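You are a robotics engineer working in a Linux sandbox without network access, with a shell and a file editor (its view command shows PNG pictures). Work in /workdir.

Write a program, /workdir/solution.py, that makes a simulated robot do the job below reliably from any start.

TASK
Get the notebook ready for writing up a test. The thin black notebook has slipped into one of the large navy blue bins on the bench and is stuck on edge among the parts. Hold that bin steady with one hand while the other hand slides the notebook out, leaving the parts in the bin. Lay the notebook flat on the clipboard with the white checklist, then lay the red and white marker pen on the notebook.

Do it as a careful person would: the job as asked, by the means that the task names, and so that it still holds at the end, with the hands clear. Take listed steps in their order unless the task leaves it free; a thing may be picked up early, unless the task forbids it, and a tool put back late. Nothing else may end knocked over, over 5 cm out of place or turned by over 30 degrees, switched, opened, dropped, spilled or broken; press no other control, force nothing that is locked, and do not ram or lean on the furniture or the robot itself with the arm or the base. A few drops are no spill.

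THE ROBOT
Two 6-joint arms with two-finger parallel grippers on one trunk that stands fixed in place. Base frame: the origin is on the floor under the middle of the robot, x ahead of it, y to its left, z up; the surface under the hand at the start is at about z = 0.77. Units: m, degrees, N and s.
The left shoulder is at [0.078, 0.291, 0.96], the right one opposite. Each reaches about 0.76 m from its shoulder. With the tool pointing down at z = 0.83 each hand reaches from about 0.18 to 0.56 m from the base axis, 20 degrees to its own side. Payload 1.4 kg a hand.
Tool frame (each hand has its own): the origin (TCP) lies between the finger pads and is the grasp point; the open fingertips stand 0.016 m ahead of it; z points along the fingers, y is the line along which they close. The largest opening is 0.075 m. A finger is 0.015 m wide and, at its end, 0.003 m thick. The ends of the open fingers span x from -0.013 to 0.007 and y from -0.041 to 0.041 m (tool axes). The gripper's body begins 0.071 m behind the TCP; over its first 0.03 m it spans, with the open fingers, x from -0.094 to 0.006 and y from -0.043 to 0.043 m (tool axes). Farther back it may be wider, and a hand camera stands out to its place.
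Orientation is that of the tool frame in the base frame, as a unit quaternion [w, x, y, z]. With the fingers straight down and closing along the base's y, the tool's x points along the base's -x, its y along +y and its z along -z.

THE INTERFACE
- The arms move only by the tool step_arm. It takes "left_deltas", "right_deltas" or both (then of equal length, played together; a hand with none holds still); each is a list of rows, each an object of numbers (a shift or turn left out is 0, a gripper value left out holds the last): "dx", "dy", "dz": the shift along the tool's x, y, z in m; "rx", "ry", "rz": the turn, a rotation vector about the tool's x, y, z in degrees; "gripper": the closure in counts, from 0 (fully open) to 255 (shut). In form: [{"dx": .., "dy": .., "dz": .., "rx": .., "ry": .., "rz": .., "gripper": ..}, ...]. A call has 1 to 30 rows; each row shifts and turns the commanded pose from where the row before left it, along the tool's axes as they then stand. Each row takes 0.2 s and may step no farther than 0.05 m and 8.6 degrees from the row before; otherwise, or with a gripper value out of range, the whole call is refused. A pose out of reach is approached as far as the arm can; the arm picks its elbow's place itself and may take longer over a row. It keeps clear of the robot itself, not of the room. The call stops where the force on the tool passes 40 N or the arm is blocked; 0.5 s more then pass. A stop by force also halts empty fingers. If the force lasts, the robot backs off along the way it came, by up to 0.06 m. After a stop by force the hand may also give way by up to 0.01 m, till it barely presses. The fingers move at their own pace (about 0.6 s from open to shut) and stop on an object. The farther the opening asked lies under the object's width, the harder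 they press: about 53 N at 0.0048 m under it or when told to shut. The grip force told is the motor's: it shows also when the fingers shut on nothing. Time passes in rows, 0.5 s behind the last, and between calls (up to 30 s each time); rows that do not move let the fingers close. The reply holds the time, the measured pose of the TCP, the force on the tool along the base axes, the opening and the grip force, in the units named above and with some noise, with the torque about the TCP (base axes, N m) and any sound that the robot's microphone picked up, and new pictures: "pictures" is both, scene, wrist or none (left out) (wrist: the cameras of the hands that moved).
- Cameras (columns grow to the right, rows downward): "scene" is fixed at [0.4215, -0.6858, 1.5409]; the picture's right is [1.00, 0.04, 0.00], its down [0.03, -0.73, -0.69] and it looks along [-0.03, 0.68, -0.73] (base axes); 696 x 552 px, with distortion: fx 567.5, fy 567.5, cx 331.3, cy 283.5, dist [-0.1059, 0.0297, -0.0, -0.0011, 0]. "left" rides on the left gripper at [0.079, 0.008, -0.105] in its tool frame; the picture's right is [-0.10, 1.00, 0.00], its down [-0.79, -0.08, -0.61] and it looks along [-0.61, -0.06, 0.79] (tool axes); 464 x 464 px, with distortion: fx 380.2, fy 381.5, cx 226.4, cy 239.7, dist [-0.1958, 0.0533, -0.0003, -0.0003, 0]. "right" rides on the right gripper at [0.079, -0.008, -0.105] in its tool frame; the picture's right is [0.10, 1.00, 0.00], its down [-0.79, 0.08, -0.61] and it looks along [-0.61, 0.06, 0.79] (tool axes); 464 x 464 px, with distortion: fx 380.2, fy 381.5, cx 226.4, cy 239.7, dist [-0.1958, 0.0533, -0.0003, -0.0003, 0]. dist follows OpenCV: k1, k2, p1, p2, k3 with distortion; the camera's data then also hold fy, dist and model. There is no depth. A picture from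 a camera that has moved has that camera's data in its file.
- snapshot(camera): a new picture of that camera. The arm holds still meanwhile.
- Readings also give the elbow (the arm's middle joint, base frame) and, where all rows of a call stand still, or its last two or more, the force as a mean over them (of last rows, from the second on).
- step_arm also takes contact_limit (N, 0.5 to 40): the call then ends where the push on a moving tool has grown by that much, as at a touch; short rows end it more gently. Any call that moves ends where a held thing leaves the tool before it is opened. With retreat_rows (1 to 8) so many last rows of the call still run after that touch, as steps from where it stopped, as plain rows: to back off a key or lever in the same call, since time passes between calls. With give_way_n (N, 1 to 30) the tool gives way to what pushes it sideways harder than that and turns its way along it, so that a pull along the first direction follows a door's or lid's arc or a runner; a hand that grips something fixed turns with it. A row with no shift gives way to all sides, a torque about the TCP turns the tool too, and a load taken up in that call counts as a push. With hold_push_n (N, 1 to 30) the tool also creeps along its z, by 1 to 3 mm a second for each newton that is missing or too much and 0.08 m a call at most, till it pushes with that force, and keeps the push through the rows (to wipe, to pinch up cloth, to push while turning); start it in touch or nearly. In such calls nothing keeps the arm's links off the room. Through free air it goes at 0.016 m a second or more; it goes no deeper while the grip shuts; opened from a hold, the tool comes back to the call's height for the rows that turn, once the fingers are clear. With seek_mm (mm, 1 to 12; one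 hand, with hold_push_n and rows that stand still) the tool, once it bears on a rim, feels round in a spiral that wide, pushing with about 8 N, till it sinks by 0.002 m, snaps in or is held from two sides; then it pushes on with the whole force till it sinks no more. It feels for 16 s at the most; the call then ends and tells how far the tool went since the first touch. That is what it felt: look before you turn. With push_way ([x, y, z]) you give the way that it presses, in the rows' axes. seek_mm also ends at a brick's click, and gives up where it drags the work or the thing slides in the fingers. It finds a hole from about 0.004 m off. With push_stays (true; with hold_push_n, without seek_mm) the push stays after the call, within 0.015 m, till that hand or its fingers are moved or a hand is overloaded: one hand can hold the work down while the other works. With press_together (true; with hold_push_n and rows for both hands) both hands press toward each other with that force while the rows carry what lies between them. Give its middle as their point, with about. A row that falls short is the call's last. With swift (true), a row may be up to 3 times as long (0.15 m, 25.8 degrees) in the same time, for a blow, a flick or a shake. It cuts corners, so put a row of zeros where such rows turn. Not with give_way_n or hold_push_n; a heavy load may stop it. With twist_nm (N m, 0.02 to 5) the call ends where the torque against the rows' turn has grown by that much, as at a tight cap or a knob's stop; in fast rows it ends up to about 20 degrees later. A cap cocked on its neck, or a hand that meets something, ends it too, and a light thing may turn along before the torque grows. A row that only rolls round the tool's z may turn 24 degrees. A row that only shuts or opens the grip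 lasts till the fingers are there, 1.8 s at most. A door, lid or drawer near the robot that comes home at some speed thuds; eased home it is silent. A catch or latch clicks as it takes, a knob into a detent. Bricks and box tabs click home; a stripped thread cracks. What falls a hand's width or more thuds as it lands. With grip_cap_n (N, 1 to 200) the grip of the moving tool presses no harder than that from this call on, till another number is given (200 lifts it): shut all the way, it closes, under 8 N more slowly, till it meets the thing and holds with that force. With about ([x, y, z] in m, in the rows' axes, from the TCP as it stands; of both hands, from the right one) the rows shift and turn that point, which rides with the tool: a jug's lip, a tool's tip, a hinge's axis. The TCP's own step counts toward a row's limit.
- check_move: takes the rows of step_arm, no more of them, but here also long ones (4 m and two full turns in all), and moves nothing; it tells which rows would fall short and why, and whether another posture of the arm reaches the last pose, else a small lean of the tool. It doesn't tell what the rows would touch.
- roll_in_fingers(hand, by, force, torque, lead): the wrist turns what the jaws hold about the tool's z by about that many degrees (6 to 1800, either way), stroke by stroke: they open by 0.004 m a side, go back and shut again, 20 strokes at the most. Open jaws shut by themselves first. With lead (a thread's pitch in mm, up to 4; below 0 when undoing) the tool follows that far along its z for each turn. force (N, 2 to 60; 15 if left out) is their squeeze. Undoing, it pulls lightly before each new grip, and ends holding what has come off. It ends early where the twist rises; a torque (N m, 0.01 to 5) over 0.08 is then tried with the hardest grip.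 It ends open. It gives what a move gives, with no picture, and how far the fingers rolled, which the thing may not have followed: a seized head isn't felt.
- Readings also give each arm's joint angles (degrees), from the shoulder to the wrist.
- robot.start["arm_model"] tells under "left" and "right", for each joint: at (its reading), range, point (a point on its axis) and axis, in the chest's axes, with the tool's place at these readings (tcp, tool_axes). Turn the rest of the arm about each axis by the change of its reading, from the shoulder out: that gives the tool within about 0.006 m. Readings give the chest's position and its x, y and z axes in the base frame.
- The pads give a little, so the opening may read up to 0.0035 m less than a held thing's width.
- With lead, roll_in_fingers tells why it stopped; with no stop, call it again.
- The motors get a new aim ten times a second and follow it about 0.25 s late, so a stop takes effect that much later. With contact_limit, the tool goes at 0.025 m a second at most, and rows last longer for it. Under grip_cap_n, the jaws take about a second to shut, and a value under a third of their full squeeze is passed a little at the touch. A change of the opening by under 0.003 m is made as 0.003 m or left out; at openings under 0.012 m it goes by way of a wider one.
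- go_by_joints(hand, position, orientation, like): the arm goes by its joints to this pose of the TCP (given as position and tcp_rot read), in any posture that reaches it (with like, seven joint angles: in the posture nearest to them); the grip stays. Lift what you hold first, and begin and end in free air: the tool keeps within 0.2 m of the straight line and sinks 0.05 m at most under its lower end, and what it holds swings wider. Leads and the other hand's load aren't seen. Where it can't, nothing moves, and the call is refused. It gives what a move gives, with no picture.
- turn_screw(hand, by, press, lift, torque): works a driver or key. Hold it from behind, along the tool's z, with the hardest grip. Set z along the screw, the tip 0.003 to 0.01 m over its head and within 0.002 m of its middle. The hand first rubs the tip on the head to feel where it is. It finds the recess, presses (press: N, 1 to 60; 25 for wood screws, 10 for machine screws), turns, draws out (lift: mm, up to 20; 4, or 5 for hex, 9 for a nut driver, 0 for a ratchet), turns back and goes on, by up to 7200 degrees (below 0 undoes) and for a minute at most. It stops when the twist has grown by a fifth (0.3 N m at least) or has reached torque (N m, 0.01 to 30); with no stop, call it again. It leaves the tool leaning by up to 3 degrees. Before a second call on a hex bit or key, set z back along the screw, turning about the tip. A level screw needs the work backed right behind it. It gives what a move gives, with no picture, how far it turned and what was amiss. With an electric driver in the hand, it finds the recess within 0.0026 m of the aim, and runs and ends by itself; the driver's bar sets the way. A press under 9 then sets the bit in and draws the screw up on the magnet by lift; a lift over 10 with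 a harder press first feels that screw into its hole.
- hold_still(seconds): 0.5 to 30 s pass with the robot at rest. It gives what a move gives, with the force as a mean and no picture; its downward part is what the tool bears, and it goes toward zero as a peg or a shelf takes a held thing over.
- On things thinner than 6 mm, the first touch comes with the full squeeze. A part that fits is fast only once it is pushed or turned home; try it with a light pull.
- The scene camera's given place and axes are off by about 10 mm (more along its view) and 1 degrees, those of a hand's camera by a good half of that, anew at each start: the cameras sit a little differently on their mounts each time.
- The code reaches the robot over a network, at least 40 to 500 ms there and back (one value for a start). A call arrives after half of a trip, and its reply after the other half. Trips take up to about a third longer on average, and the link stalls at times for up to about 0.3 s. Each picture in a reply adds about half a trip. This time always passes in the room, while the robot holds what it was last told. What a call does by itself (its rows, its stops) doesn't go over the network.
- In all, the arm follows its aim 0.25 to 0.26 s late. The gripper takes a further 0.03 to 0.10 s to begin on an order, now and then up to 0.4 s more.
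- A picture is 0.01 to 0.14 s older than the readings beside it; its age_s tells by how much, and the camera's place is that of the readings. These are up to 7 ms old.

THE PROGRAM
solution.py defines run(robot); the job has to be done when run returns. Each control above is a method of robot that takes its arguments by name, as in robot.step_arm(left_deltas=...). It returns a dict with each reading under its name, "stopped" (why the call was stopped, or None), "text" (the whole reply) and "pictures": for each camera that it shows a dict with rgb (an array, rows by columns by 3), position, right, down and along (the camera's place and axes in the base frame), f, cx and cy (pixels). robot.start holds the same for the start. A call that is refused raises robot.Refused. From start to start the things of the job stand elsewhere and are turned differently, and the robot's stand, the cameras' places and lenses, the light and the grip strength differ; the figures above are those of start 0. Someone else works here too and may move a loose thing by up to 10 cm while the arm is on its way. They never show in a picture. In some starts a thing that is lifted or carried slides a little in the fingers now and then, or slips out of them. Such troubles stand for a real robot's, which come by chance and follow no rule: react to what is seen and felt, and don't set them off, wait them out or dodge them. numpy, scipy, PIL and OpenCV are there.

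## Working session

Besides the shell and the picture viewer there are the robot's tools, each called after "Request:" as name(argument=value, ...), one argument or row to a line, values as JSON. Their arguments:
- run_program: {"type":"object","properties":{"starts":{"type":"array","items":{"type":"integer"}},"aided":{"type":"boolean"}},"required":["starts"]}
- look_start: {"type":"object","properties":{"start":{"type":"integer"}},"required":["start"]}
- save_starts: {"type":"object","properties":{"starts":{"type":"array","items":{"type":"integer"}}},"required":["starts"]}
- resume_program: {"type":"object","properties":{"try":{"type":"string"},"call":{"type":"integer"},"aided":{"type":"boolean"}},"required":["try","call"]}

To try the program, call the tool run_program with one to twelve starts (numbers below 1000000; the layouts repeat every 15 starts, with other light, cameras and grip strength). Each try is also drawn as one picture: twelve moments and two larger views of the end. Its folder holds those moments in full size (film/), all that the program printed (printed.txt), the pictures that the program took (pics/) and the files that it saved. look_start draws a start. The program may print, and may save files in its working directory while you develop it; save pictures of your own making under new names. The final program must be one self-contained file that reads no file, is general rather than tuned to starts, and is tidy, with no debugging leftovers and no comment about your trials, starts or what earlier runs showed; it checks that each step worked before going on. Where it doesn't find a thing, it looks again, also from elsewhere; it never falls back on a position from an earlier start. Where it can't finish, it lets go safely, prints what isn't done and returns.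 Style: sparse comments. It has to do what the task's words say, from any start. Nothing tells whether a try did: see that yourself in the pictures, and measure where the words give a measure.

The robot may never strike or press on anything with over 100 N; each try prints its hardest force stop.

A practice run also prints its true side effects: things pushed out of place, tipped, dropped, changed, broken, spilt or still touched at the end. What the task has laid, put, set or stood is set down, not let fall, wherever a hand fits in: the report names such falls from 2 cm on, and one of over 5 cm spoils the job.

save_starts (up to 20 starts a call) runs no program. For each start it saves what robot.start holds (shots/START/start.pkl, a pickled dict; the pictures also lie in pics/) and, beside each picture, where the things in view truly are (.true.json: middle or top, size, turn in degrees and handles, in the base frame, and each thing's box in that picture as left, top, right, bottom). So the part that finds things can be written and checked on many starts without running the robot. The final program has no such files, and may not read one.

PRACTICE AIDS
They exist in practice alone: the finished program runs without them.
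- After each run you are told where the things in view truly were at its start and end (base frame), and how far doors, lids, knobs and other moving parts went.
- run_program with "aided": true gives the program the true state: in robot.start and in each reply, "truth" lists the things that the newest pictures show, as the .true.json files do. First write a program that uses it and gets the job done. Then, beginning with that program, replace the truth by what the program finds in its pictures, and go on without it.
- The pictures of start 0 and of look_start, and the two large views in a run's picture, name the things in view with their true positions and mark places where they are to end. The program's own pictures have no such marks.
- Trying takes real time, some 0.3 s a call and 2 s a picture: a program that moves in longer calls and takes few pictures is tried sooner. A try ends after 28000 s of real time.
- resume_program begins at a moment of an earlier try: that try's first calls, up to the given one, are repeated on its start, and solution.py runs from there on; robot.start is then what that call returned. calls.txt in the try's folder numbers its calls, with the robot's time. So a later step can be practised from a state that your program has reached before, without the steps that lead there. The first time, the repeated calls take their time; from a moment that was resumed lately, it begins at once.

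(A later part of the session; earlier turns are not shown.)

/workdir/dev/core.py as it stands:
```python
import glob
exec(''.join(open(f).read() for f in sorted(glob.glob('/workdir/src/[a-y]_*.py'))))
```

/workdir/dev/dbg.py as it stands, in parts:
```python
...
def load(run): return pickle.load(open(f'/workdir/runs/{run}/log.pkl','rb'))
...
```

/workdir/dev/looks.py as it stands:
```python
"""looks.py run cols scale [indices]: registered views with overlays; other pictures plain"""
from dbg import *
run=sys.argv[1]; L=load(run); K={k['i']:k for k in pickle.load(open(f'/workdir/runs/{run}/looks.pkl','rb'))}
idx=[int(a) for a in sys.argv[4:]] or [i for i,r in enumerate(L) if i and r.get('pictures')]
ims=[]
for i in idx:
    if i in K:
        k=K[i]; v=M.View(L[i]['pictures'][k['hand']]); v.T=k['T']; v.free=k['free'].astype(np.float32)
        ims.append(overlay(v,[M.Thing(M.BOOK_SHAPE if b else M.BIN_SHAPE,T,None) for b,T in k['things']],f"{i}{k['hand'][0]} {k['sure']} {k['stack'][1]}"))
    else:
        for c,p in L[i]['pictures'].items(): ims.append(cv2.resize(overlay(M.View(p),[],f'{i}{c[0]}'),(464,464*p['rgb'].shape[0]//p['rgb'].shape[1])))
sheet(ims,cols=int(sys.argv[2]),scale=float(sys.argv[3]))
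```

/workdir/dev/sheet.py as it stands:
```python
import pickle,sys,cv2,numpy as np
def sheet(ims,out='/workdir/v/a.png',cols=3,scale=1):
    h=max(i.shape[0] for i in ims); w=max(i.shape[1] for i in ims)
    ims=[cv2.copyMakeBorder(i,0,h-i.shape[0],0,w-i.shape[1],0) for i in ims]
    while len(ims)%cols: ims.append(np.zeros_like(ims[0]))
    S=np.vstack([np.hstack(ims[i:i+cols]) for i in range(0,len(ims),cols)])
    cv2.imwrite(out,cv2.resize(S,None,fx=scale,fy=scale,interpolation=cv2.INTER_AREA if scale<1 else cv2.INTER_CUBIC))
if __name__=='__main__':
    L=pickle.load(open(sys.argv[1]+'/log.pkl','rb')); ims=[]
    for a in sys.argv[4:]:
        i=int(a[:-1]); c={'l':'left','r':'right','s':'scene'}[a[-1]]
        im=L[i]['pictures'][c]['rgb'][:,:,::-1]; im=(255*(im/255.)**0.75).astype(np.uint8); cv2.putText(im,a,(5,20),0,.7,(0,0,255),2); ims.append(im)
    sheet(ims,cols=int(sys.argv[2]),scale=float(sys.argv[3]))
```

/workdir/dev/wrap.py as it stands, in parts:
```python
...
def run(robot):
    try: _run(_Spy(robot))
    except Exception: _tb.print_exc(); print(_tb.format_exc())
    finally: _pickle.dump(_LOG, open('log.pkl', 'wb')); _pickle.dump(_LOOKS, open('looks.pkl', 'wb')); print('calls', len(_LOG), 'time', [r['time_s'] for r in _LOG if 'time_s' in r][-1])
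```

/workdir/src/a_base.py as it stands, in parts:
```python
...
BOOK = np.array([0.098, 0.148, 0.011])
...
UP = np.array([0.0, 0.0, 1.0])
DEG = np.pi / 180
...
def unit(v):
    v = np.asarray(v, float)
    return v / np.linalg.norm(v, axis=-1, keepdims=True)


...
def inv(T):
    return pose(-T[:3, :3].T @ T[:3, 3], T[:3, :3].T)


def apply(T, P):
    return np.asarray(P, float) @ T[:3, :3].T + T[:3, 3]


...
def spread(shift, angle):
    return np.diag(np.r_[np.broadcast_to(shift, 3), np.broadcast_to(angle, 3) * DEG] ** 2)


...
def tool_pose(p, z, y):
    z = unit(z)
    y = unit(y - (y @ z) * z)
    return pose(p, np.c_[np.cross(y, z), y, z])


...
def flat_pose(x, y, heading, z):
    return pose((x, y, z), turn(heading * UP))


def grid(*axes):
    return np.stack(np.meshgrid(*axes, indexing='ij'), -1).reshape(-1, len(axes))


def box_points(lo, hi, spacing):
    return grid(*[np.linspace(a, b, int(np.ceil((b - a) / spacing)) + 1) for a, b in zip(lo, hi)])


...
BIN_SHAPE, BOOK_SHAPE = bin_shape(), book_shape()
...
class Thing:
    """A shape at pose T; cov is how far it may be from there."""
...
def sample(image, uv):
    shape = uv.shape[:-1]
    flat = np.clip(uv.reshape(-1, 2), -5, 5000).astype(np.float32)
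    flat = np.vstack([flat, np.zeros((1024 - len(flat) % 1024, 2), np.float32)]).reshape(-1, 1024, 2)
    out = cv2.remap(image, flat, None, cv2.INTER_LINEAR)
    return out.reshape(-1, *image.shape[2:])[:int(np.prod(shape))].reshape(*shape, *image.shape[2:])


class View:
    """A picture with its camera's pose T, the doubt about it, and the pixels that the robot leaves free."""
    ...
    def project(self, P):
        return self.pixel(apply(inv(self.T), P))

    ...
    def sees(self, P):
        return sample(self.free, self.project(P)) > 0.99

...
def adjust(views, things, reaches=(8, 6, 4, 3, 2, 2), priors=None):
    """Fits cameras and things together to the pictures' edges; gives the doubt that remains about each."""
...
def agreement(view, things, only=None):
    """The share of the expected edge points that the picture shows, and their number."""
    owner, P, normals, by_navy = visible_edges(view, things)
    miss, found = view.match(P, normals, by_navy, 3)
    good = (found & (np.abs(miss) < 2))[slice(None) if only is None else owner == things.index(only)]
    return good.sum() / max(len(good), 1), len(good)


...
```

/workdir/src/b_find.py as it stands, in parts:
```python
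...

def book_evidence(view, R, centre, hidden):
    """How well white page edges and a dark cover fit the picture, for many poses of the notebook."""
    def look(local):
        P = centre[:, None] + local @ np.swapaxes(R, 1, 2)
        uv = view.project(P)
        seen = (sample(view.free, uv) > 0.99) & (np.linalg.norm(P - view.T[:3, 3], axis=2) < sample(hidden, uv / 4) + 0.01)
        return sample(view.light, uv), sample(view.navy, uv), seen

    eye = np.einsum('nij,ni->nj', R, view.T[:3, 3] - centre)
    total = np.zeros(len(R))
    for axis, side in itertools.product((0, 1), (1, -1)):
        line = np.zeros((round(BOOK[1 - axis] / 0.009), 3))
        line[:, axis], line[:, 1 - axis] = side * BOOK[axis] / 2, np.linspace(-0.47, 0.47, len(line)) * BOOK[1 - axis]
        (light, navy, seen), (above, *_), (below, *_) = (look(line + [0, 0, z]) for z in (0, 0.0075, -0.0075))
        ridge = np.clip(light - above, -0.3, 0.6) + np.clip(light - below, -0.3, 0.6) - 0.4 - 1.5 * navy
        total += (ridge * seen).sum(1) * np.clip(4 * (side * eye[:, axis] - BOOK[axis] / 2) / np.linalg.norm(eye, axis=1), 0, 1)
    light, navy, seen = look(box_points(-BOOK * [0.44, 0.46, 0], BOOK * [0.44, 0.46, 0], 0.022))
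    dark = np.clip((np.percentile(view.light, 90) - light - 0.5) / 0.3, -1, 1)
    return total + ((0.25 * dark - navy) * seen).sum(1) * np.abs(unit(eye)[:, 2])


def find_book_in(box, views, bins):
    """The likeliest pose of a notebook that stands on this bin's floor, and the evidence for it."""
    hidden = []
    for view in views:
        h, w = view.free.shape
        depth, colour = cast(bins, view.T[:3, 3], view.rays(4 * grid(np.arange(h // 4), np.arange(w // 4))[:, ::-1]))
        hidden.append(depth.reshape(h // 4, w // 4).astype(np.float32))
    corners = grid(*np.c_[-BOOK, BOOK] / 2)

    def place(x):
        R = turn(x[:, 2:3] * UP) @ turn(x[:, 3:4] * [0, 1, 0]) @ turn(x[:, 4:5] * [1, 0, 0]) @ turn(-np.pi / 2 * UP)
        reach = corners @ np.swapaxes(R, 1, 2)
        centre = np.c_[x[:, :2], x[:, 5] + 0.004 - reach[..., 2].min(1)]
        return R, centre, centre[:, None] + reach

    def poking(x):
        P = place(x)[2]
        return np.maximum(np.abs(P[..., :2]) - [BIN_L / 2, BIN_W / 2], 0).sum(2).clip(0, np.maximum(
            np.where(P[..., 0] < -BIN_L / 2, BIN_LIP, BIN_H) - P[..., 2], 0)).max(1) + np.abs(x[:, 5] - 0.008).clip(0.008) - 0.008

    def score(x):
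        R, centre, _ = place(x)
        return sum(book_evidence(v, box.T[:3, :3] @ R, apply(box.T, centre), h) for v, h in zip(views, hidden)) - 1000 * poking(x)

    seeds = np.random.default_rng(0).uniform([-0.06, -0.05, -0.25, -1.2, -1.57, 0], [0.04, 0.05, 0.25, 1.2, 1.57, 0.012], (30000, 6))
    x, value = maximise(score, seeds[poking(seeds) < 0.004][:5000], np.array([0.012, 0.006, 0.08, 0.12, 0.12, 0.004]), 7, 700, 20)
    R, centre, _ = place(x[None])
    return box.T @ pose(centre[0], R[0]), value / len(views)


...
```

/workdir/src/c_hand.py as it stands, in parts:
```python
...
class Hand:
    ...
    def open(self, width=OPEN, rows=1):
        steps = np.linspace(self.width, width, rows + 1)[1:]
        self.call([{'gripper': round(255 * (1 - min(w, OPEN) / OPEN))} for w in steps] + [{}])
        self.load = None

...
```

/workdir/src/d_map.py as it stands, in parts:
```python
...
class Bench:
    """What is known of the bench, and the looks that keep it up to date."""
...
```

Request:
run_program(
  starts=[1,2,3,5,7,8,10,11,13,14],
)

```text
start 1: the program ran to its end; ended at 153 s after 104 calls; force stops 0; side effects: none; picture: runs/010_start1/film.png
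truly, at the start (base frame, m): large navy bin middle [0.714, 0.065, 0.82], turned -116.0 degrees; notebook middle [0.687, 0.088, 0.836], turned -98.0 degrees; clipboard middle [0.355, -0.168, 0.779], turned -26.0 degrees; marker pen middle [0.395, 0.065, 0.779], turned 178.0 degrees; small motor middle [0.502, -0.233, 0.811], turned -116.0 degrees; nylon bush middle [0.56, -0.111, 0.811], turned -116.0 degrees; small solenoid middle [0.552, -0.255, 0.811], turned -116.0 degrees; small solenoid middle [0.433, -0.377, 0.811], turned -116.0 degrees; small solenoid middle [0.595, -0.038, 0.811], turned -116.0 degrees; small motor middle [0.6, -0.155, 0.811], turned -116.0 degrees; large navy bin middle [0.552, -0.273, 0.82], turned -116.0 degrees; large navy bin middle [0.606, -0.161, 0.82], turned -116.0 degrees; small motor middle [0.654, 0.084, 0.811], turned -116.0 degrees; nylon bush middle [0.489, -0.387, 0.811], turned -116.0 degrees; nylon bush middle [0.645, -0.062, 0.811], turned -116.0 degrees; nylon bush middle [0.598, -0.287, 0.811], turned -116.0 degrees
truly, at the end (base frame, m): large navy bin middle [0.715, 0.065, 0.82], turned -115.0 degrees; notebook middle [0.329, -0.175, 0.78], turned -53.0 degrees; clipboard middle [0.355, -0.168, 0.779], turned -26.0 degrees; marker pen middle [0.395, 0.065, 0.779], turned 178.0 degrees; wooden strip middle [0.23, -0.48, 0.775], turned -116.0 degrees; small solenoid middle [0.434, -0.375, 0.811], turned -116.0 degrees; nylon bush middle [0.49, -0.386, 0.811], turned -116.0 degrees; large navy bin middle [0.499, -0.385, 0.82], turned -116.0 degrees; small motor middle [0.502, -0.233, 0.811], turned -116.0 degrees; small motor middle [0.537, -0.415, 0.811], turned -116.0 degrees
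Traceback (most recent call last):
  File "solution.py", line 1240, in run
    try: _run(_Spy(robot))
         ~~~~^^^^^^^^^^^^^
  File "solution.py", line 1207, in run
    job.work()
    ~~~~~~~~^^
  File "solution.py", line 1197, in work
    hand, held = self.take_marker(marker, book)
                 ~~~~~~~~~~~~~~~~^^^^^^^^^^^^^^
  File "solution.py", line 1151, in take_marker
    hand = self.nearer(marker[:3, 3])
                       ~~~~~~^^^^^^^
TypeError: 'NoneType' object is not subscriptable
Traceback (most recent call last):
  File "solution.py", line 1240, in run
    try: _run(_Spy(robot))
         ~~~~^^^^^^^^^^^^^
  File "solution.py", line 1207, in run
    job.work()
    ~~~~~~~~^^
  File "solution.py", line 1197, in work
    hand, held = self.take_marker(marker, book)
                 ~~~~~~~~~~~~~~~~^^^^^^^^^^^^^^
  File "solution.py", line 1151, in take_marker
    hand = self.nearer(marker[:3, 3])
                       ~~~~~~^^^^^^^
TypeError: 'NoneType' object is not subscriptable

calls 105 time 152.5

start 2: the program ran to its end; ended at 223 s after 122 calls; force stops 0; side effects: none; picture: runs/010_start2/film.png
truly, at the start (base frame, m): large navy bin middle [0.714, 0.065, 0.82], turned -116.0 degrees; notebook middle [0.687, 0.088, 0.836], turned -98.0 degrees; clipboard middle [0.355, -0.168, 0.779], turned -26.0 degrees; marker pen middle [0.463, 0.13, 0.779], turned -36.0 degrees; small motor middle [0.502, -0.233, 0.811], turned -116.0 degrees; nylon bush middle [0.56, -0.111, 0.811], turned -116.0 degrees; small solenoid middle [0.433, -0.377, 0.811], turned -116.0 degrees; small solenoid middle [0.552, -0.255, 0.811], turned -116.0 degrees; small solenoid middle [0.595, -0.038, 0.811], turned -116.0 degrees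; small motor middle [0.6, -0.155, 0.811], turned -116.0 degrees; large navy bin middle [0.552, -0.273, 0.82], turned -116.0 degrees; nylon bush middle [0.489, -0.387, 0.811], turned -116.0 degrees; small motor middle [0.654, 0.084, 0.811], turned -116.0 degrees; large navy bin middle [0.606, -0.161, 0.82], turned -116.0 degrees; large navy bin middle [0.498, -0.386, 0.82], turned -116.0 degrees; wooden strip middle [0.23, -0.48, 0.775], turned -116.0 degrees
truly, at the end (base frame, m): large navy bin middle [0.714, 0.064, 0.82], turned -115.0 degrees; notebook middle [0.36, -0.179, 0.78], turned -75.0 degrees; clipboard middle [0.355, -0.168, 0.779], turned -26.0 degrees; marker pen middle [0.362, -0.197, 0.796], turned -165.0 degrees; small motor middle [0.502, -0.233, 0.811], turned -116.0 degrees; nylon bush middle [0.56, -0.111, 0.811], turned -116.0 degrees; small solenoid middle [0.552, -0.255, 0.811], turned -116.0 degrees; small solenoid middle [0.433, -0.377, 0.811], turned -116.0 degrees; large navy bin middle [0.552, -0.273, 0.82], turned -116.0 degrees; small motor middle [0.6, -0.155, 0.811], turned -116.0 degrees; small solenoid middle [0.595, -0.038, 0.811], turned -116.0 degrees; nylon bush middle [0.489, -0.387, 0.811], turned -116.0 degrees; large navy bin middle [0.606, -0.161, 0.82], turned -116.0 degrees; large navy bin middle [0.498, -0.386, 0.82], turned -116.0 degrees; nylon bush middle [0.598, -0.287, 0.811], turned -116.0 degrees; small solenoid middle [0.645, -0.189, 0.811], turned -116.0 degrees
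truly, parts that move: top workshop drawer slides from 0 (shut) to 400 (open) mm: 0 at the start, 0 to 0 on the way, 0 at the end
marker [-0.0023 -0.001   0.0433]
end [-0.0166 -0.0015]
calls 123 time 222.3

start 3: the program ran to its end; ended at 73 s after 46 calls; force stops 0; side effects: shop bin is still touched; log book doesn't lie flat; picture: runs/010_start3/film.png
truly, at the start (base frame, m): large navy bin middle [0.714, 0.065, 0.82], turned -116.0 degrees; notebook middle [0.687, 0.088, 0.836], turned -98.0 degrees; clipboard middle [0.355, -0.168, 0.779], turned -26.0 degrees; marker pen middle [0.464, 0.191, 0.779], turned 29.0 degrees; small solenoid middle [0.433, -0.377, 0.811], turned -116.0 degrees; small motor middle [0.502, -0.232, 0.811], turned -116.0 degrees; nylon bush middle [0.489, -0.387, 0.811], turned -116.0 degrees; large navy bin middle [0.499, -0.386, 0.82], turned -116.0 degrees; small solenoid middle [0.552, -0.255, 0.811], turned -116.0 degrees; large navy bin middle [0.553, -0.273, 0.82], turned -116.0 degrees; small motor middle [0.537, -0.415, 0.811], turned -116.0 degrees; nylon bush middle [0.598, -0.287, 0.811], turned -116.0 degrees; nylon bush middle [0.56, -0.111, 0.811], turned -116.0 degrees; small motor middle [0.6, -0.155, 0.811], turned -116.0 degrees; large navy bin middle [0.606, -0.16, 0.82], turned -116.0 degrees; wooden strip middle [0.23, -0.48, 0.775], turned -115.0 degrees
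truly, at the end (base frame, m): large navy bin middle [0.715, 0.066, 0.82], turned -116.0 degrees; notebook middle [0.685, 0.091, 0.834], turned -101.0 degrees; clipboard middle [0.355, -0.168, 0.779], turned -26.0 degrees; marker pen middle [0.464, 0.191, 0.779], turned 29.0 degrees; small motor middle [0.651, 0.084, 0.811], turned -114.0 degrees; small solenoid middle [0.689, 0.04, 0.811], turned -116.0 degrees; nylon bush middle [0.772, 0.064, 0.811], turned -120.0 degrees; wide sky blue bin middle [0.657, 0.281, 0.805], turned -116.0 degrees; small solenoid middle [0.595, -0.038, 0.811], turned -116.0 degrees; large navy bin middle [0.66, -0.048, 0.82], turned -116.0 degrees; small motor middle [0.706, -0.062, 0.811], turned -116.0 degrees; nylon bush middle [0.645, -0.062, 0.811], turned -116.0 degrees; nylon bush middle [0.56, -0.111, 0.811], turned -116.0 degrees; small motor middle [0.6, -0.155, 0.811], turned -116.0 degrees; large navy bin middle [0.606, -0.16, 0.82], turned -116.0 degrees; small sky blue bin middle [0.878, 0.013, 1.085], turned -116.0 degrees
# 46 ['take_out_book', 'slide', 'follow', 'call'] stopped in row 3 (right hand): the held thing left the tool; the commanded pose is now the measured one []
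Not done: the right arm was stopped: stopped in row 3 (right hand): the held thing left the tool; the commanded pose is now the measured one
calls 47 time 72.5

start 5: the program ran to its end; ended at 48 s after 24 calls; force stops 0; side effects: log book doesn't lie flat; picture: runs/010_start5/film.png
truly, at the start (base frame, m): large navy bin middle [0.714, 0.065, 0.82], turned -116.0 degrees; notebook middle [0.687, 0.088, 0.836], turned -98.0 degrees; clipboard middle [0.355, -0.168, 0.779], turned -26.0 degrees; marker pen middle [0.508, 0.286, 0.779], turned 112.0 degrees; small motor middle [0.502, -0.233, 0.811], turned -116.0 degrees; nylon bush middle [0.56, -0.111, 0.811], turned -116.0 degrees; small solenoid middle [0.433, -0.377, 0.811], turned -116.0 degrees; small solenoid middle [0.552, -0.255, 0.811], turned -116.0 degrees; small solenoid middle [0.595, -0.038, 0.811], turned -116.0 degrees; small motor middle [0.6, -0.155, 0.811], turned -116.0 degrees; large navy bin middle [0.552, -0.273, 0.82], turned -116.0 degrees; small motor middle [0.654, 0.084, 0.811], turned -116.0 degrees; large navy bin middle [0.606, -0.161, 0.82], turned -116.0 degrees; nylon bush middle [0.489, -0.387, 0.811], turned -116.0 degrees; nylon bush middle [0.645, -0.062, 0.811], turned -116.0 degrees
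truly, at the end (base frame, m): large navy bin middle [0.714, 0.065, 0.82], turned -116.0 degrees; notebook middle [0.687, 0.088, 0.836], turned -98.0 degrees; clipboard middle [0.355, -0.168, 0.779], turned -26.0 degrees; marker pen middle [0.508, 0.286, 0.779], turned 112.0 degrees; small motor middle [0.654, 0.084, 0.811], turned -116.0 degrees; nylon bush middle [0.771, 0.063, 0.811], turned -119.0 degrees; wide sky blue bin middle [0.657, 0.281, 0.805], turned -116.0 degrees; small solenoid middle [0.595, -0.038, 0.811], turned -116.0 degrees; large navy bin middle [0.66, -0.048, 0.82], turned -116.0 degrees; nylon bush middle [0.645, -0.062, 0.811], turned -116.0 degrees; small motor middle [0.706, -0.062, 0.811], turned -116.0 degrees; small solenoid middle [0.433, -0.377, 0.811], turned -116.0 degrees; wooden strip middle [0.23, -0.48, 0.775], turned -116.0 degrees; nylon bush middle [0.56, -0.111, 0.811], turned -116.0 degrees; small sky blue bin middle [0.878, 0.013, 1.085], turned -116.0 degrees; nylon bush middle [0.489, -0.387, 0.811], turned -116.0 degrees
Not done: the bins are not where they were
calls 25 time 47.5

start 7: the program ran to its end; ended at 43 s after 21 calls; force stops 0; side effects: log book doesn't lie flat; picture: runs/010_start7/film.png
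truly, at the start (base frame, m): large navy bin middle [0.714, 0.065, 0.82], turned -116.0 degrees; notebook middle [0.687, 0.088, 0.836], turned -98.0 degrees; clipboard middle [0.355, -0.168, 0.779], turned -26.0 degrees; marker pen middle [0.463, 0.183, 0.779], turned -108.0 degrees; small solenoid middle [0.433, -0.377, 0.811], turned -116.0 degrees; small motor middle [0.502, -0.232, 0.811], turned -116.0 degrees; nylon bush middle [0.489, -0.387, 0.811], turned -116.0 degrees; large navy bin middle [0.499, -0.386, 0.82], turned -116.0 degrees; small solenoid middle [0.552, -0.255, 0.811], turned -116.0 degrees; large navy bin middle [0.553, -0.273, 0.82], turned -116.0 degrees; small motor middle [0.537, -0.415, 0.811], turned -116.0 degrees; nylon bush middle [0.598, -0.287, 0.811], turned -116.0 degrees; nylon bush middle [0.56, -0.111, 0.811], turned -116.0 degrees; small motor middle [0.6, -0.155, 0.811], turned -116.0 degrees; large navy bin middle [0.606, -0.16, 0.82], turned -116.0 degrees; wooden strip middle [0.23, -0.48, 0.775], turned -115.0 degrees
truly, at the end (base frame, m): large navy bin middle [0.714, 0.065, 0.82], turned -116.0 degrees; notebook middle [0.687, 0.088, 0.836], turned -98.0 degrees; clipboard middle [0.355, -0.168, 0.779], turned -26.0 degrees; marker pen middle [0.463, 0.183, 0.779], turned -108.0 degrees; small motor middle [0.502, -0.232, 0.811], turned -116.0 degrees; small solenoid middle [0.552, -0.255, 0.811], turned -116.0 degrees; large navy bin middle [0.553, -0.273, 0.82], turned -116.0 degrees; nylon bush middle [0.56, -0.111, 0.811], turned -116.0 degrees; nylon bush middle [0.598, -0.287, 0.811], turned -116.0 degrees; small motor middle [0.6, -0.155, 0.811], turned -116.0 degrees; small solenoid middle [0.433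, -0.377, 0.811], turned -116.0 degrees; large navy bin middle [0.606, -0.16, 0.82], turned -116.0 degrees; nylon bush middle [0.489, -0.387, 0.811], turned -116.0 degrees; large navy bin middle [0.499, -0.386, 0.82], turned -116.0 degrees; small solenoid middle [0.645, -0.189, 0.811], turned -116.0 degrees; small motor middle [0.537, -0.415, 0.811], turned -116.0 degrees
Not done: the notebook was not found
calls 22 time 43.0

start 8: the program ran to its end; ended at 155 s after 103 calls; force stops 0; side effects: none; picture: runs/010_start8/film.png
truly, at the start (base frame, m): large navy bin middle [0.714, 0.065, 0.82], turned -116.0 degrees; notebook middle [0.687, 0.088, 0.836], turned -98.0 degrees; clipboard middle [0.355, -0.168, 0.779], turned -26.0 degrees; marker pen middle [0.403, 0.056, 0.779], turned 5.0 degrees; small motor middle [0.502, -0.233, 0.811], turned -116.0 degrees; nylon bush middle [0.56, -0.111, 0.811], turned -116.0 degrees; small solenoid middle [0.595, -0.038, 0.811], turned -116.0 degrees; small solenoid middle [0.552, -0.255, 0.811], turned -116.0 degrees; small motor middle [0.6, -0.155, 0.811], turned -116.0 degrees; small solenoid middle [0.433, -0.377, 0.811], turned -116.0 degrees; small motor middle [0.654, 0.084, 0.811], turned -116.0 degrees; large navy bin middle [0.552, -0.273, 0.82], turned -116.0 degrees; large navy bin middle [0.606, -0.161, 0.82], turned -116.0 degrees; nylon bush middle [0.645, -0.062, 0.811], turned -116.0 degrees; nylon bush middle [0.489, -0.387, 0.811], turned -116.0 degrees
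truly, at the end (base frame, m): large navy bin middle [0.714, 0.064, 0.82], turned -115.0 degrees; notebook middle [0.369, -0.186, 0.78], turned -75.0 degrees; clipboard middle [0.355, -0.168, 0.779], turned -26.0 degrees; marker pen middle [0.403, 0.056, 0.779], turned 5.0 degrees; wooden strip middle [0.23, -0.48, 0.775], turned -116.0 degrees; small solenoid middle [0.433, -0.377, 0.811], turned -116.0 degrees; nylon bush middle [0.489, -0.387, 0.811], turned -116.0 degrees; large navy bin middle [0.498, -0.386, 0.82], turned -116.0 degrees; small motor middle [0.537, -0.415, 0.811], turned -116.0 degrees; small motor middle [0.502, -0.233, 0.811], turned -116.0 degrees; small solenoid middle [0.552, -0.255, 0.811], turned -116.0 degrees; large navy bin middle [0.552, -0.273, 0.82], turned -116.0 degrees; nylon bush middle [0.598, -0.287, 0.811], turned -116.0 degrees; small sky blue bin middle [0.634, -0.496, 1.074], turned -116.0 degrees
Traceback (most recent call last):
  File "solution.py", line 1240, in run
    try: _run(_Spy(robot))
         ~~~~^^^^^^^^^^^^^
  File "solution.py", line 1207, in run
    job.work()
    ~~~~~~~~^^
  File "solution.py", line 1197, in work
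    hand, held = self.take_marker(marker, book)
                 ~~~~~~~~~~~~~~~~^^^^^^^^^^^^^^
  File "solution.py", line 1151, in take_marker
    hand = self.nearer(marker[:3, 3])
                       ~~~~~~^^^^^^^
TypeError: 'NoneType' object is not subscriptable
Traceback (most recent call last):
  File "solution.py", line 1240, in run
    try: _run(_Spy(robot))
         ~~~~^^^^^^^^^^^^^
  File "solution.py", line 1207, in run
    job.work()
    ~~~~~~~~^^
  File "solution.py", line 1197, in work
    hand, held = self.take_marker(marker, book)
                 ~~~~~~~~~~~~~~~~^^^^^^^^^^^^^^
  File "solution.py", line 1151, in take_marker
    hand = self.nearer(marker[:3, 3])
                       ~~~~~~^^^^^^^
TypeError: 'NoneType' object is not subscriptable

calls 104 time 154.8

start 10: the program ran to its end; ended at 6 s after 4 calls; force stops 0; side effects: log book doesn't lie flat; picture: runs/010_start10/film.png
truly, at the start (base frame, m): large navy bin middle [0.714, 0.065, 0.82], turned -116.0 degrees; notebook middle [0.687, 0.088, 0.836], turned -98.0 degrees; clipboard middle [0.355, -0.168, 0.779], turned -26.0 degrees; marker pen middle [0.497, 0.198, 0.779], turned -87.0 degrees; small motor middle [0.502, -0.233, 0.811], turned -116.0 degrees; nylon bush middle [0.56, -0.111, 0.811], turned -116.0 degrees; small solenoid middle [0.433, -0.377, 0.811], turned -116.0 degrees; small solenoid middle [0.552, -0.255, 0.811], turned -116.0 degrees; small solenoid middle [0.595, -0.038, 0.811], turned -116.0 degrees; small motor middle [0.6, -0.155, 0.811], turned -116.0 degrees; large navy bin middle [0.552, -0.273, 0.82], turned -116.0 degrees; small motor middle [0.654, 0.084, 0.811], turned -116.0 degrees; nylon bush middle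 [0.489, -0.387, 0.811], turned -116.0 degrees; large navy bin middle [0.606, -0.161, 0.82], turned -116.0 degrees
truly, at the end (base frame, m): large navy bin middle [0.714, 0.065, 0.82], turned -116.0 degrees; notebook middle [0.687, 0.088, 0.836], turned -98.0 degrees; clipboard middle [0.355, -0.168, 0.779], turned -26.0 degrees; marker pen middle [0.497, 0.198, 0.779], turned -87.0 degrees; small motor middle [0.654, 0.084, 0.811], turned -116.0 degrees; small solenoid middle [0.696, 0.045, 0.814], turned -116.0 degrees; wide sky blue bin middle [0.657, 0.281, 0.805], turned -116.0 degrees; small solenoid middle [0.595, -0.038, 0.811], turned -116.0 degrees; small solenoid middle [0.433, -0.377, 0.811], turned -116.0 degrees; nylon bush middle [0.645, -0.062, 0.811], turned -116.0 degrees; large navy bin middle [0.66, -0.048, 0.82], turned -116.0 degrees; nylon bush middle [0.771, 0.063, 0.811], turned -119.0 degrees; wooden strip middle [0.23, -0.48, 0.775], turned -116.0 degrees; nylon bush middle [0.56, -0.111, 0.811], turned -116.0 degrees; small motor middle [0.706, -0.062, 0.811], turned -116.0 degrees; nylon bush middle [0.489, -0.387, 0.811], turned -116.0 degrees
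Not done: the left hand cannot reach [0.27 0.32 1.02]
calls 5 time 5.7

start 11: the program ran to its end; ended at 211 s after 117 calls; force stops 0; side effects: none; picture: runs/010_start11/film.png
truly, at the start (base frame, m): large navy bin middle [0.714, 0.065, 0.82], turned -116.0 degrees; notebook middle [0.687, 0.088, 0.836], turned -98.0 degrees; clipboard middle [0.355, -0.168, 0.779], turned -26.0 degrees; marker pen middle [0.436, 0.143, 0.779], turned 89.0 degrees; small motor middle [0.502, -0.233, 0.811], turned -116.0 degrees; nylon bush middle [0.56, -0.111, 0.811], turned -116.0 degrees; small solenoid middle [0.595, -0.038, 0.811], turned -116.0 degrees; small solenoid middle [0.552, -0.255, 0.811], turned -116.0 degrees; small motor middle [0.6, -0.155, 0.811], turned -116.0 degrees; small solenoid middle [0.433, -0.377, 0.811], turned -116.0 degrees; large navy bin middle [0.552, -0.273, 0.82], turned -116.0 degrees; large navy bin middle [0.606, -0.161, 0.82], turned -116.0 degrees; nylon bush middle [0.645, -0.062, 0.811], turned -116.0 degrees; small motor middle [0.654, 0.084, 0.811], turned -116.0 degrees; nylon bush middle [0.489, -0.387, 0.811], turned -116.0 degrees
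truly, at the end (base frame, m): large navy bin middle [0.715, 0.065, 0.82], turned -114.0 degrees; notebook middle [0.355, -0.177, 0.78], turned -64.0 degrees; clipboard middle [0.355, -0.168, 0.779], turned -26.0 degrees; marker pen middle [0.36, -0.184, 0.796], turned -154.0 degrees; small motor middle [0.502, -0.233, 0.811], turned -116.0 degrees; small solenoid middle [0.434, -0.376, 0.811], turned -116.0 degrees; small solenoid middle [0.552, -0.255, 0.811], turned -116.0 degrees; nylon bush middle [0.56, -0.111, 0.811], turned -116.0 degrees; large navy bin middle [0.552, -0.273, 0.82], turned -116.0 degrees; nylon bush middle [0.49, -0.387, 0.811], turned -116.0 degrees; small motor middle [0.6, -0.155, 0.811], turned -116.0 degrees; large navy bin middle [0.499, -0.386, 0.82], turned -116.0 degrees; large navy bin middle [0.606, -0.161, 0.82], turned -116.0 degrees; nylon bush middle [0.598, -0.287, 0.811], turned -116.0 degrees; small solenoid middle [0.595, -0.038, 0.811], turned -116.0 degrees; top workshop drawer middle [0.445, -0.2, 0.577], slid to 0.0 (shut 0.0, open 0.4)
truly, parts that move: top workshop drawer slides from 0 (shut) to 400 (open) mm: 0 at the start, 0 to 0 on the way, 0 at the end
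marker [-0.009   0.0025  0.0308]
Not done: the left arm was stopped: out of reach
calls 118 time 210.9

start 13: the program ran to its end; ended at 118 s after 68 calls; force stops 0; side effects: log book is still touched; shop bin is still touched; log book doesn't lie flat; picture: runs/010_start13/film.png
truly, at the start (base frame, m): large navy bin middle [0.714, 0.065, 0.82], turned -116.0 degrees; notebook middle [0.687, 0.088, 0.836], turned -98.0 degrees; clipboard middle [0.355, -0.168, 0.779], turned -26.0 degrees; marker pen middle [0.426, 0.098, 0.779], turned 28.0 degrees; small motor middle [0.502, -0.232, 0.811], turned -116.0 degrees; nylon bush middle [0.56, -0.111, 0.811], turned -116.0 degrees; small solenoid middle [0.433, -0.377, 0.811], turned -116.0 degrees; small solenoid middle [0.552, -0.255, 0.811], turned -116.0 degrees; large navy bin middle [0.553, -0.273, 0.82], turned -116.0 degrees; small motor middle [0.6, -0.155, 0.811], turned -116.0 degrees; small solenoid middle [0.595, -0.038, 0.811], turned -116.0 degrees; nylon bush middle [0.489, -0.387, 0.811], turned -116.0 degrees; large navy bin middle [0.606, -0.16, 0.82], turned -116.0 degrees; large navy bin middle [0.499, -0.386, 0.82], turned -116.0 degrees; small motor middle [0.654, 0.084, 0.811], turned -116.0 degrees; wooden strip middle [0.23, -0.48, 0.775], turned -115.0 degrees
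truly, at the end (base frame, m): large navy bin middle [0.714, 0.065, 0.82], turned -116.0 degrees; notebook middle [0.383, -0.192, 0.86], turned -34.0 degrees; clipboard middle [0.355, -0.168, 0.779], turned -26.0 degrees; marker pen middle [0.426, 0.098, 0.779], turned 28.0 degrees; small motor middle [0.502, -0.232, 0.811], turned -116.0 degrees; small solenoid middle [0.552, -0.255, 0.811], turned -116.0 degrees; nylon bush middle [0.499, -0.39, 0.811], turned -115.0 degrees; large navy bin middle [0.553, -0.273, 0.82], turned -116.0 degrees; large navy bin middle [0.508, -0.389, 0.82], turned -115.0 degrees; nylon bush middle [0.598, -0.287, 0.811], turned -116.0 degrees; small motor middle [0.546, -0.418, 0.811], turned -115.0 degrees; nylon bush middle [0.56, -0.111, 0.811], turned -116.0 degrees; small motor middle [0.6, -0.155, 0.811], turned -116.0 degrees; large navy bin middle [0.606, -0.16, 0.82], turned -116.0 degrees; small solenoid middle [0.645, -0.189, 0.811], turned -116.0 degrees; wooden strip middle [0.23, -0.48, 0.775], turned -115.0 degrees
Not done: the right hand is held up
calls 69 time 118.2

start 14: the program ran to its end; ended at 40 s after 21 calls; force stops 0; side effects: log book doesn't lie flat; picture: runs/010_start14/film.png
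truly, at the start (base frame, m): large navy bin middle [0.714, 0.065, 0.82], turned -116.0 degrees; notebook middle [0.687, 0.088, 0.836], turned -98.0 degrees; clipboard middle [0.355, -0.168, 0.779], turned -26.0 degrees; marker pen middle [0.442, 0.056, 0.779], turned -174.0 degrees; small motor middle [0.502, -0.233, 0.811], turned -116.0 degrees; nylon bush middle [0.56, -0.111, 0.811], turned -116.0 degrees; small solenoid middle [0.433, -0.377, 0.811], turned -116.0 degrees; small solenoid middle [0.552, -0.255, 0.811], turned -116.0 degrees; large navy bin middle [0.552, -0.273, 0.82], turned -116.0 degrees; small motor middle [0.6, -0.155, 0.811], turned -116.0 degrees; nylon bush middle [0.489, -0.387, 0.811], turned -116.0 degrees; small solenoid middle [0.595, -0.038, 0.811], turned -116.0 degrees; large navy bin middle [0.606, -0.161, 0.82], turned -116.0 degrees; large navy bin middle [0.498, -0.386, 0.82], turned -116.0 degrees; nylon bush middle [0.598, -0.287, 0.811], turned -116.0 degrees; small solenoid middle [0.645, -0.189, 0.811], turned -116.0 degrees
truly, at the end (base frame, m): large navy bin middle [0.714, 0.065, 0.82], turned -116.0 degrees; notebook middle [0.687, 0.088, 0.836], turned -98.0 degrees; clipboard middle [0.355, -0.168, 0.779], turned -26.0 degrees; marker pen middle [0.442, 0.056, 0.779], turned -174.0 degrees; small solenoid middle [0.433, -0.377, 0.811], turned -116.0 degrees; nylon bush middle [0.489, -0.387, 0.811], turned -116.0 degrees; large navy bin middle [0.498, -0.386, 0.82], turned -116.0 degrees; small motor middle [0.502, -0.233, 0.811], turned -116.0 degrees; small motor middle [0.537, -0.415, 0.811], turned -116.0 degrees; small solenoid middle [0.552, -0.255, 0.811], turned -116.0 degrees; large navy bin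 middle [0.552, -0.273, 0.82], turned -116.0 degrees; nylon bush middle [0.598, -0.287, 0.811], turned -116.0 degrees; wooden strip middle [0.23, -0.48, 0.775], turned -116.0 degrees; small motor middle [0.6, -0.155, 0.811], turned -116.0 degrees; small sky blue bin middle [0.634, -0.496, 1.074], turned -116.0 degrees; large navy bin middle [0.606, -0.161, 0.82], turned -116.0 degrees
Not done: the notebook was not found
calls 22 time 40.3
```

```bash
cd /workdir && sed -i 's/except Exception: _tb.print_exc(); print(_tb.format_exc())/except Exception: print(_tb.format_exc()[-500:])/' dev/wrap.py && cat > dev/lk.py <<'E'
from dbg import *
for run in sys.argv[1:]:
    K=pickle.load(open(f'/workdir/runs/{run}/looks.pkl','rb'))
    print(run,' | '.join(f"{k['i']}{k['hand'][0]} {'' if k['sure'] else 'X '}{k['agree'][0]:.2f}/{k['agree'][1]} {np.linalg.norm(k['d'][:3])*1e3:.0f}mm b{sum(not b for b,_ in k['things'])}" for k in K))
E
python3 dev/lk.py 010_start5 010_start7 010_start14; cd dev; python3 - <<'E'
import subprocess,cv2,numpy as np
ims=[]
for r,idx in (('010_start5',''),('010_start7',''),('010_start14','')):
    import pickle
    K=pickle.load(open(f'/workdir/runs/{r}/looks.pkl','rb')); idx=[k['i'] for k in K]; idx=idx[-5:] if r=='010_start5' else idx[:5]
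    subprocess.run(['python3','looks.py',r,'5','0.7']+list(map(str,idx))); ims.append(cv2.imread('../v/a.png'))
cv2.imwrite('../v/a.png',np.vstack(ims))
E
```

```text
010_start5 4l 0.85/213 9mm b2 | 7r 0.90/245 9mm b3 | 9r 0.89/229 2mm b4 | 11r 0.88/255 2mm b5 | 14l 0.99/163 3mm b5 | 17r 0.93/150 1mm b5 | 20l 0.68/101 2mm b5 | 23l X 0.56/87 0mm b5 | 24l X 0.56/87 0mm b5
010_start7 4l 0.88/208 10mm b2 | 7r 0.84/251 17mm b3 | 9r 0.95/276 9mm b5 | 11r 0.99/136 3mm b5 | 14l 0.99/130 1mm b5 | 17r 0.99/202 3mm b5 | 19r 0.98/186 1mm b5 | 21r 0.98/213 1mm b5
010_start14 4l 0.84/206 11mm b2 | 7r 0.86/232 5mm b3 | 9r 0.96/282 4mm b5 | 11r 0.99/158 5mm b5 | 14l 0.99/146 3mm b5 | 17r 0.98/201 1mm b5 | 19r 0.99/159 1mm b5 | 21r 0.98/172 1mm b5
```

View /workdir/v/a.png

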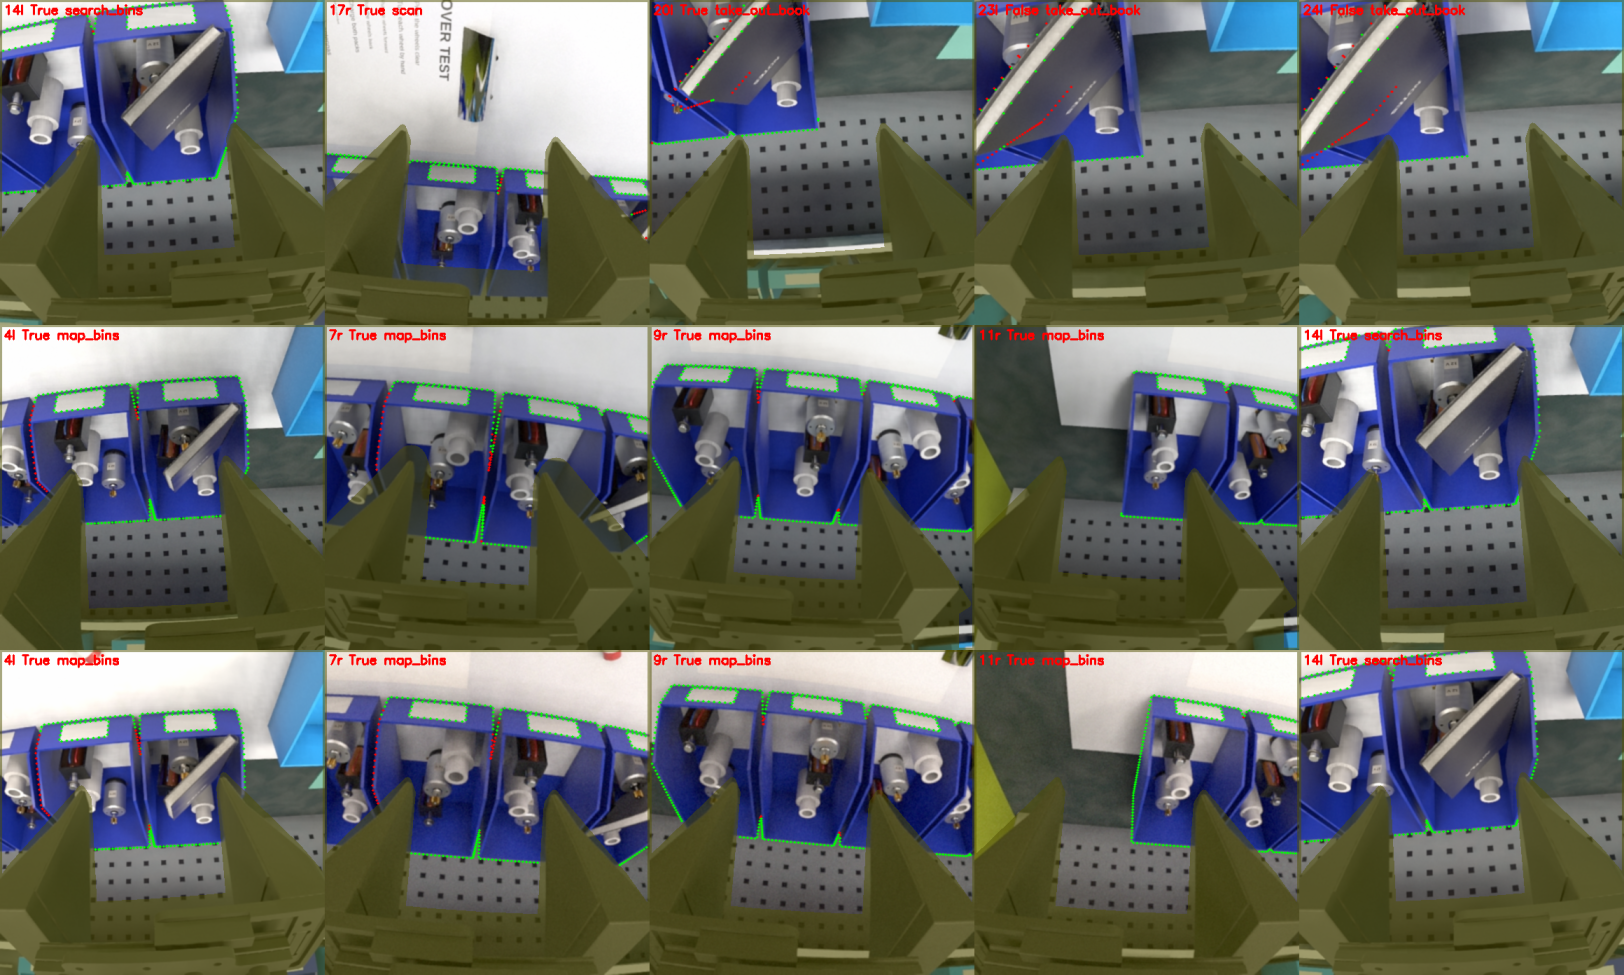

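```bash
cd /workdir && python3 - <<'E'
s=open('src/b_find.py').read()
a=s.index('def book_evidence('); b=s.index('def find_book_in(')
s=s[:a]+'''def book_evidence(view, R, centre, hidden):
    """How well white page edges and an outline against navy fit the picture, for many poses of the notebook."""
    def look(local):
        P = centre[:, None] + local @ np.swapaxes(R, 1, 2)
        uv = view.project(P)
        seen = (sample(view.free, uv) > 0.99) & (np.linalg.norm(P - view.T[:3, 3], axis=2) < sample(hidden, uv / 4) + 0.01)
        return sample(view.light, uv), sample(view.navy, uv), seen

    eye = np.einsum('nij,ni->nj', R, view.T[:3, 3] - centre)
    face, total = np.sign(eye[:, None, 2:]) * UP * BOOK[2] / 2, np.zeros(len(R))
    for axis, side in itertools.product((0, 1), (1, -1)):
        line, out = np.zeros((round(BOOK[1 - axis] / 0.009), 3)), 0.004 * side * np.eye(3)[axis]
        line[:, axis], line[:, 1 - axis] = side * BOOK[axis] / 2, np.linspace(-0.47, 0.47, len(line)) * BOOK[1 - axis]
        (light, navy, seen), (above, *_), (below, *_) = (look(line + [0, 0, z]) for z in (0, 0.0075, -0.0075))
        ridge = np.clip(light - above, -0.3, 0.45) + np.clip(light - below, -0.3, 0.45) - 0.3 - 1.5 * navy
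        shown = np.clip(4 * (side * eye[:, axis] - BOOK[axis] / 2) / np.linalg.norm(eye, axis=1), 0, 1)
        (_, outer, _), (_, inner, inside) = look(line + face + out), look(line + face - out)
        total += (ridge * seen).sum(1) * shown + ((0.4 * outer - inner) * inside).sum(1) * (1 - shown)
    _, navy, seen = look(box_points(-BOOK * [0.44, 0.46, 0], BOOK * [0.44, 0.46, 0], 0.022))
    return total - (navy * seen).sum(1) * np.abs(unit(eye)[:, 2])


'''+s[b:]
open('src/b_find.py','w').write(s)
E
cd dev && cat > t19.py <<'E'
from dbg import *
from core import *
import glob,time,os
Tb=inv(flat_pose(.714,.065,-26*DEG,.77)); TRUE=Tb@tool_pose([.687,.088,.836],[.5,.495,.71],np.array([.858,-.393,-.33]))
def corner(T):
    C=apply(T,grid([-.049,.049],[-.074,.074],[0])); return C[np.argmax(C[:,2])]
def data(run):
    L=load(run); K=[k for k in pickle.load(open(f'/workdir/runs/{run}/looks.pkl','rb')) if k['sure'] and ('map_bins' in k['stack'] or 'search_bins' in k['stack'])]
    views=[]
    for k in K:
        v=View(L[k['i']]['pictures'][k['hand']]); v.T=k['T']; v.free=k['free'].astype(np.float32); v.cov=spread(.001,.2); v.name=f"{k['i']}{k['hand'][0]}"; views.append(v)
    return views,[Thing(BIN_SHAPE,T,Bench.FIRM) for b,T in K[-1]['things'] if not b]
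if __name__=='__main__':
  for run in ['009_start0']+[os.path.basename(p) for p in sorted(glob.glob('../runs/010_*')) if 'start10' not in p]:
    views,bins=data(run); out=[]
    for box in sorted(bins,key=lambda b:-b.T[1,3]):
        rim=apply(box.T,box_points((-0.08,-0.05,0.08),(0.04,0.05,0.08),0.02)); use=[v for v in views if v.sees(rim).mean()>.6]
        if not use: continue
        t0=time.time(); T,val=find_book_in(box,use,bins); book=Thing(BOOK_SHAPE,T,spread(.006,5)); vs=[copy.copy(v) for v in use]; bs=[copy.copy(b) for b in bins]
        adjust(vs,bs+[book]); ag=[agreement(v,bs+[book],book) for v in vs]; a=sum(x*n for x,n in ag)/sum(n for x,n in ag)
        if box.T[1,3]>0: out.append(f"{[v.name for v in use]} {val:.1f} {a:.2f} e0 {((corner(inv(box.T)@T)-corner(TRUE))*1e3).round()} e {((corner(inv(box.T)@book.T)-corner(TRUE))*1e3).round()} {time.time()-t0:.1f}s |")
        else: out.append(f'{val:.1f}/{a:.2f}')
    print(run,*out)
E
python3 t19.py
```

```text
009_start0 ['4l', '7r', '14l', '17r'] -5.9 0.10 e0 [ 157.   65. -105.] e [ 155.   66. -104.] 2.0s | -4.0/0.10 -9.4/0.25 -1.0/0.31 7.3/0.22
010_start1 ['4l', '7r', '14l'] -4.2 0.19 e0 [-0. 50. 26.] e [ 2. 50. 28.] 1.5s | -7.6/0.02 -7.1/0.17 -3.6/0.25 -7.0/0.09
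010_start11 ['4l', '7r', '14l'] -1.8 0.14 e0 [-40.  -2. -27.] e [-42.   2. -25.] 1.5s | -6.5/0.30 -4.6/0.06 -5.3/0.19 -5.4/0.15
010_start13 ['4l', '12l', '15r'] -5.7 0.12 e0 [95. 49. 45.] e [91. 50. 41.] 1.1s |
010_start14 ['4l', '7r', '14l'] -1.9 0.23 e0 [64. 81. 60.] e [65. 75. 60.] 1.5s | -6.6/0.12 -5.3/0.18 -5.7/0.11 -9.0/0.16
010_start2 ['4l', '7r', '14l'] -2.5 0.30 e0 [72. 53. 57.] e [64. 54. 57.] 1.5s | -7.1/0.27 -4.4/0.22 -3.7/0.11 -7.5/0.16
010_start3 ['4l', '7r'] 1.5 0.30 e0 [112.  50.  58.] e [112.  52.  57.] 1.1s | -3.0/0.15 -3.0/0.23 -2.8/0.17 -6.2/0.20
010_start5 ['4l', '14l'] 3.9 0.19 e0 [-2. 44. 28.] e [-1. 43. 29.] 1.0s | -7.7/0.13 0.4/0.23 -6.6/0.17 3.9/0.26
010_start7 ['4l', '14l'] 2.9 0.16 e0 [ 1. 42. 22.] e [ 1. 42. 22.] 1.0s | -4.1/0.18 -5.1/0.21 -8.2/0.11 -4.9/0.04
010_start8 ['4l', '7r', '14l', '17r'] -3.9 0.78 e0 [-0. -2. -2.] e [ 1. -2. -1.] 2.0s | -7.0/0.08 -6.3/0.23 -6.2/0.12 8.1/0.15
```

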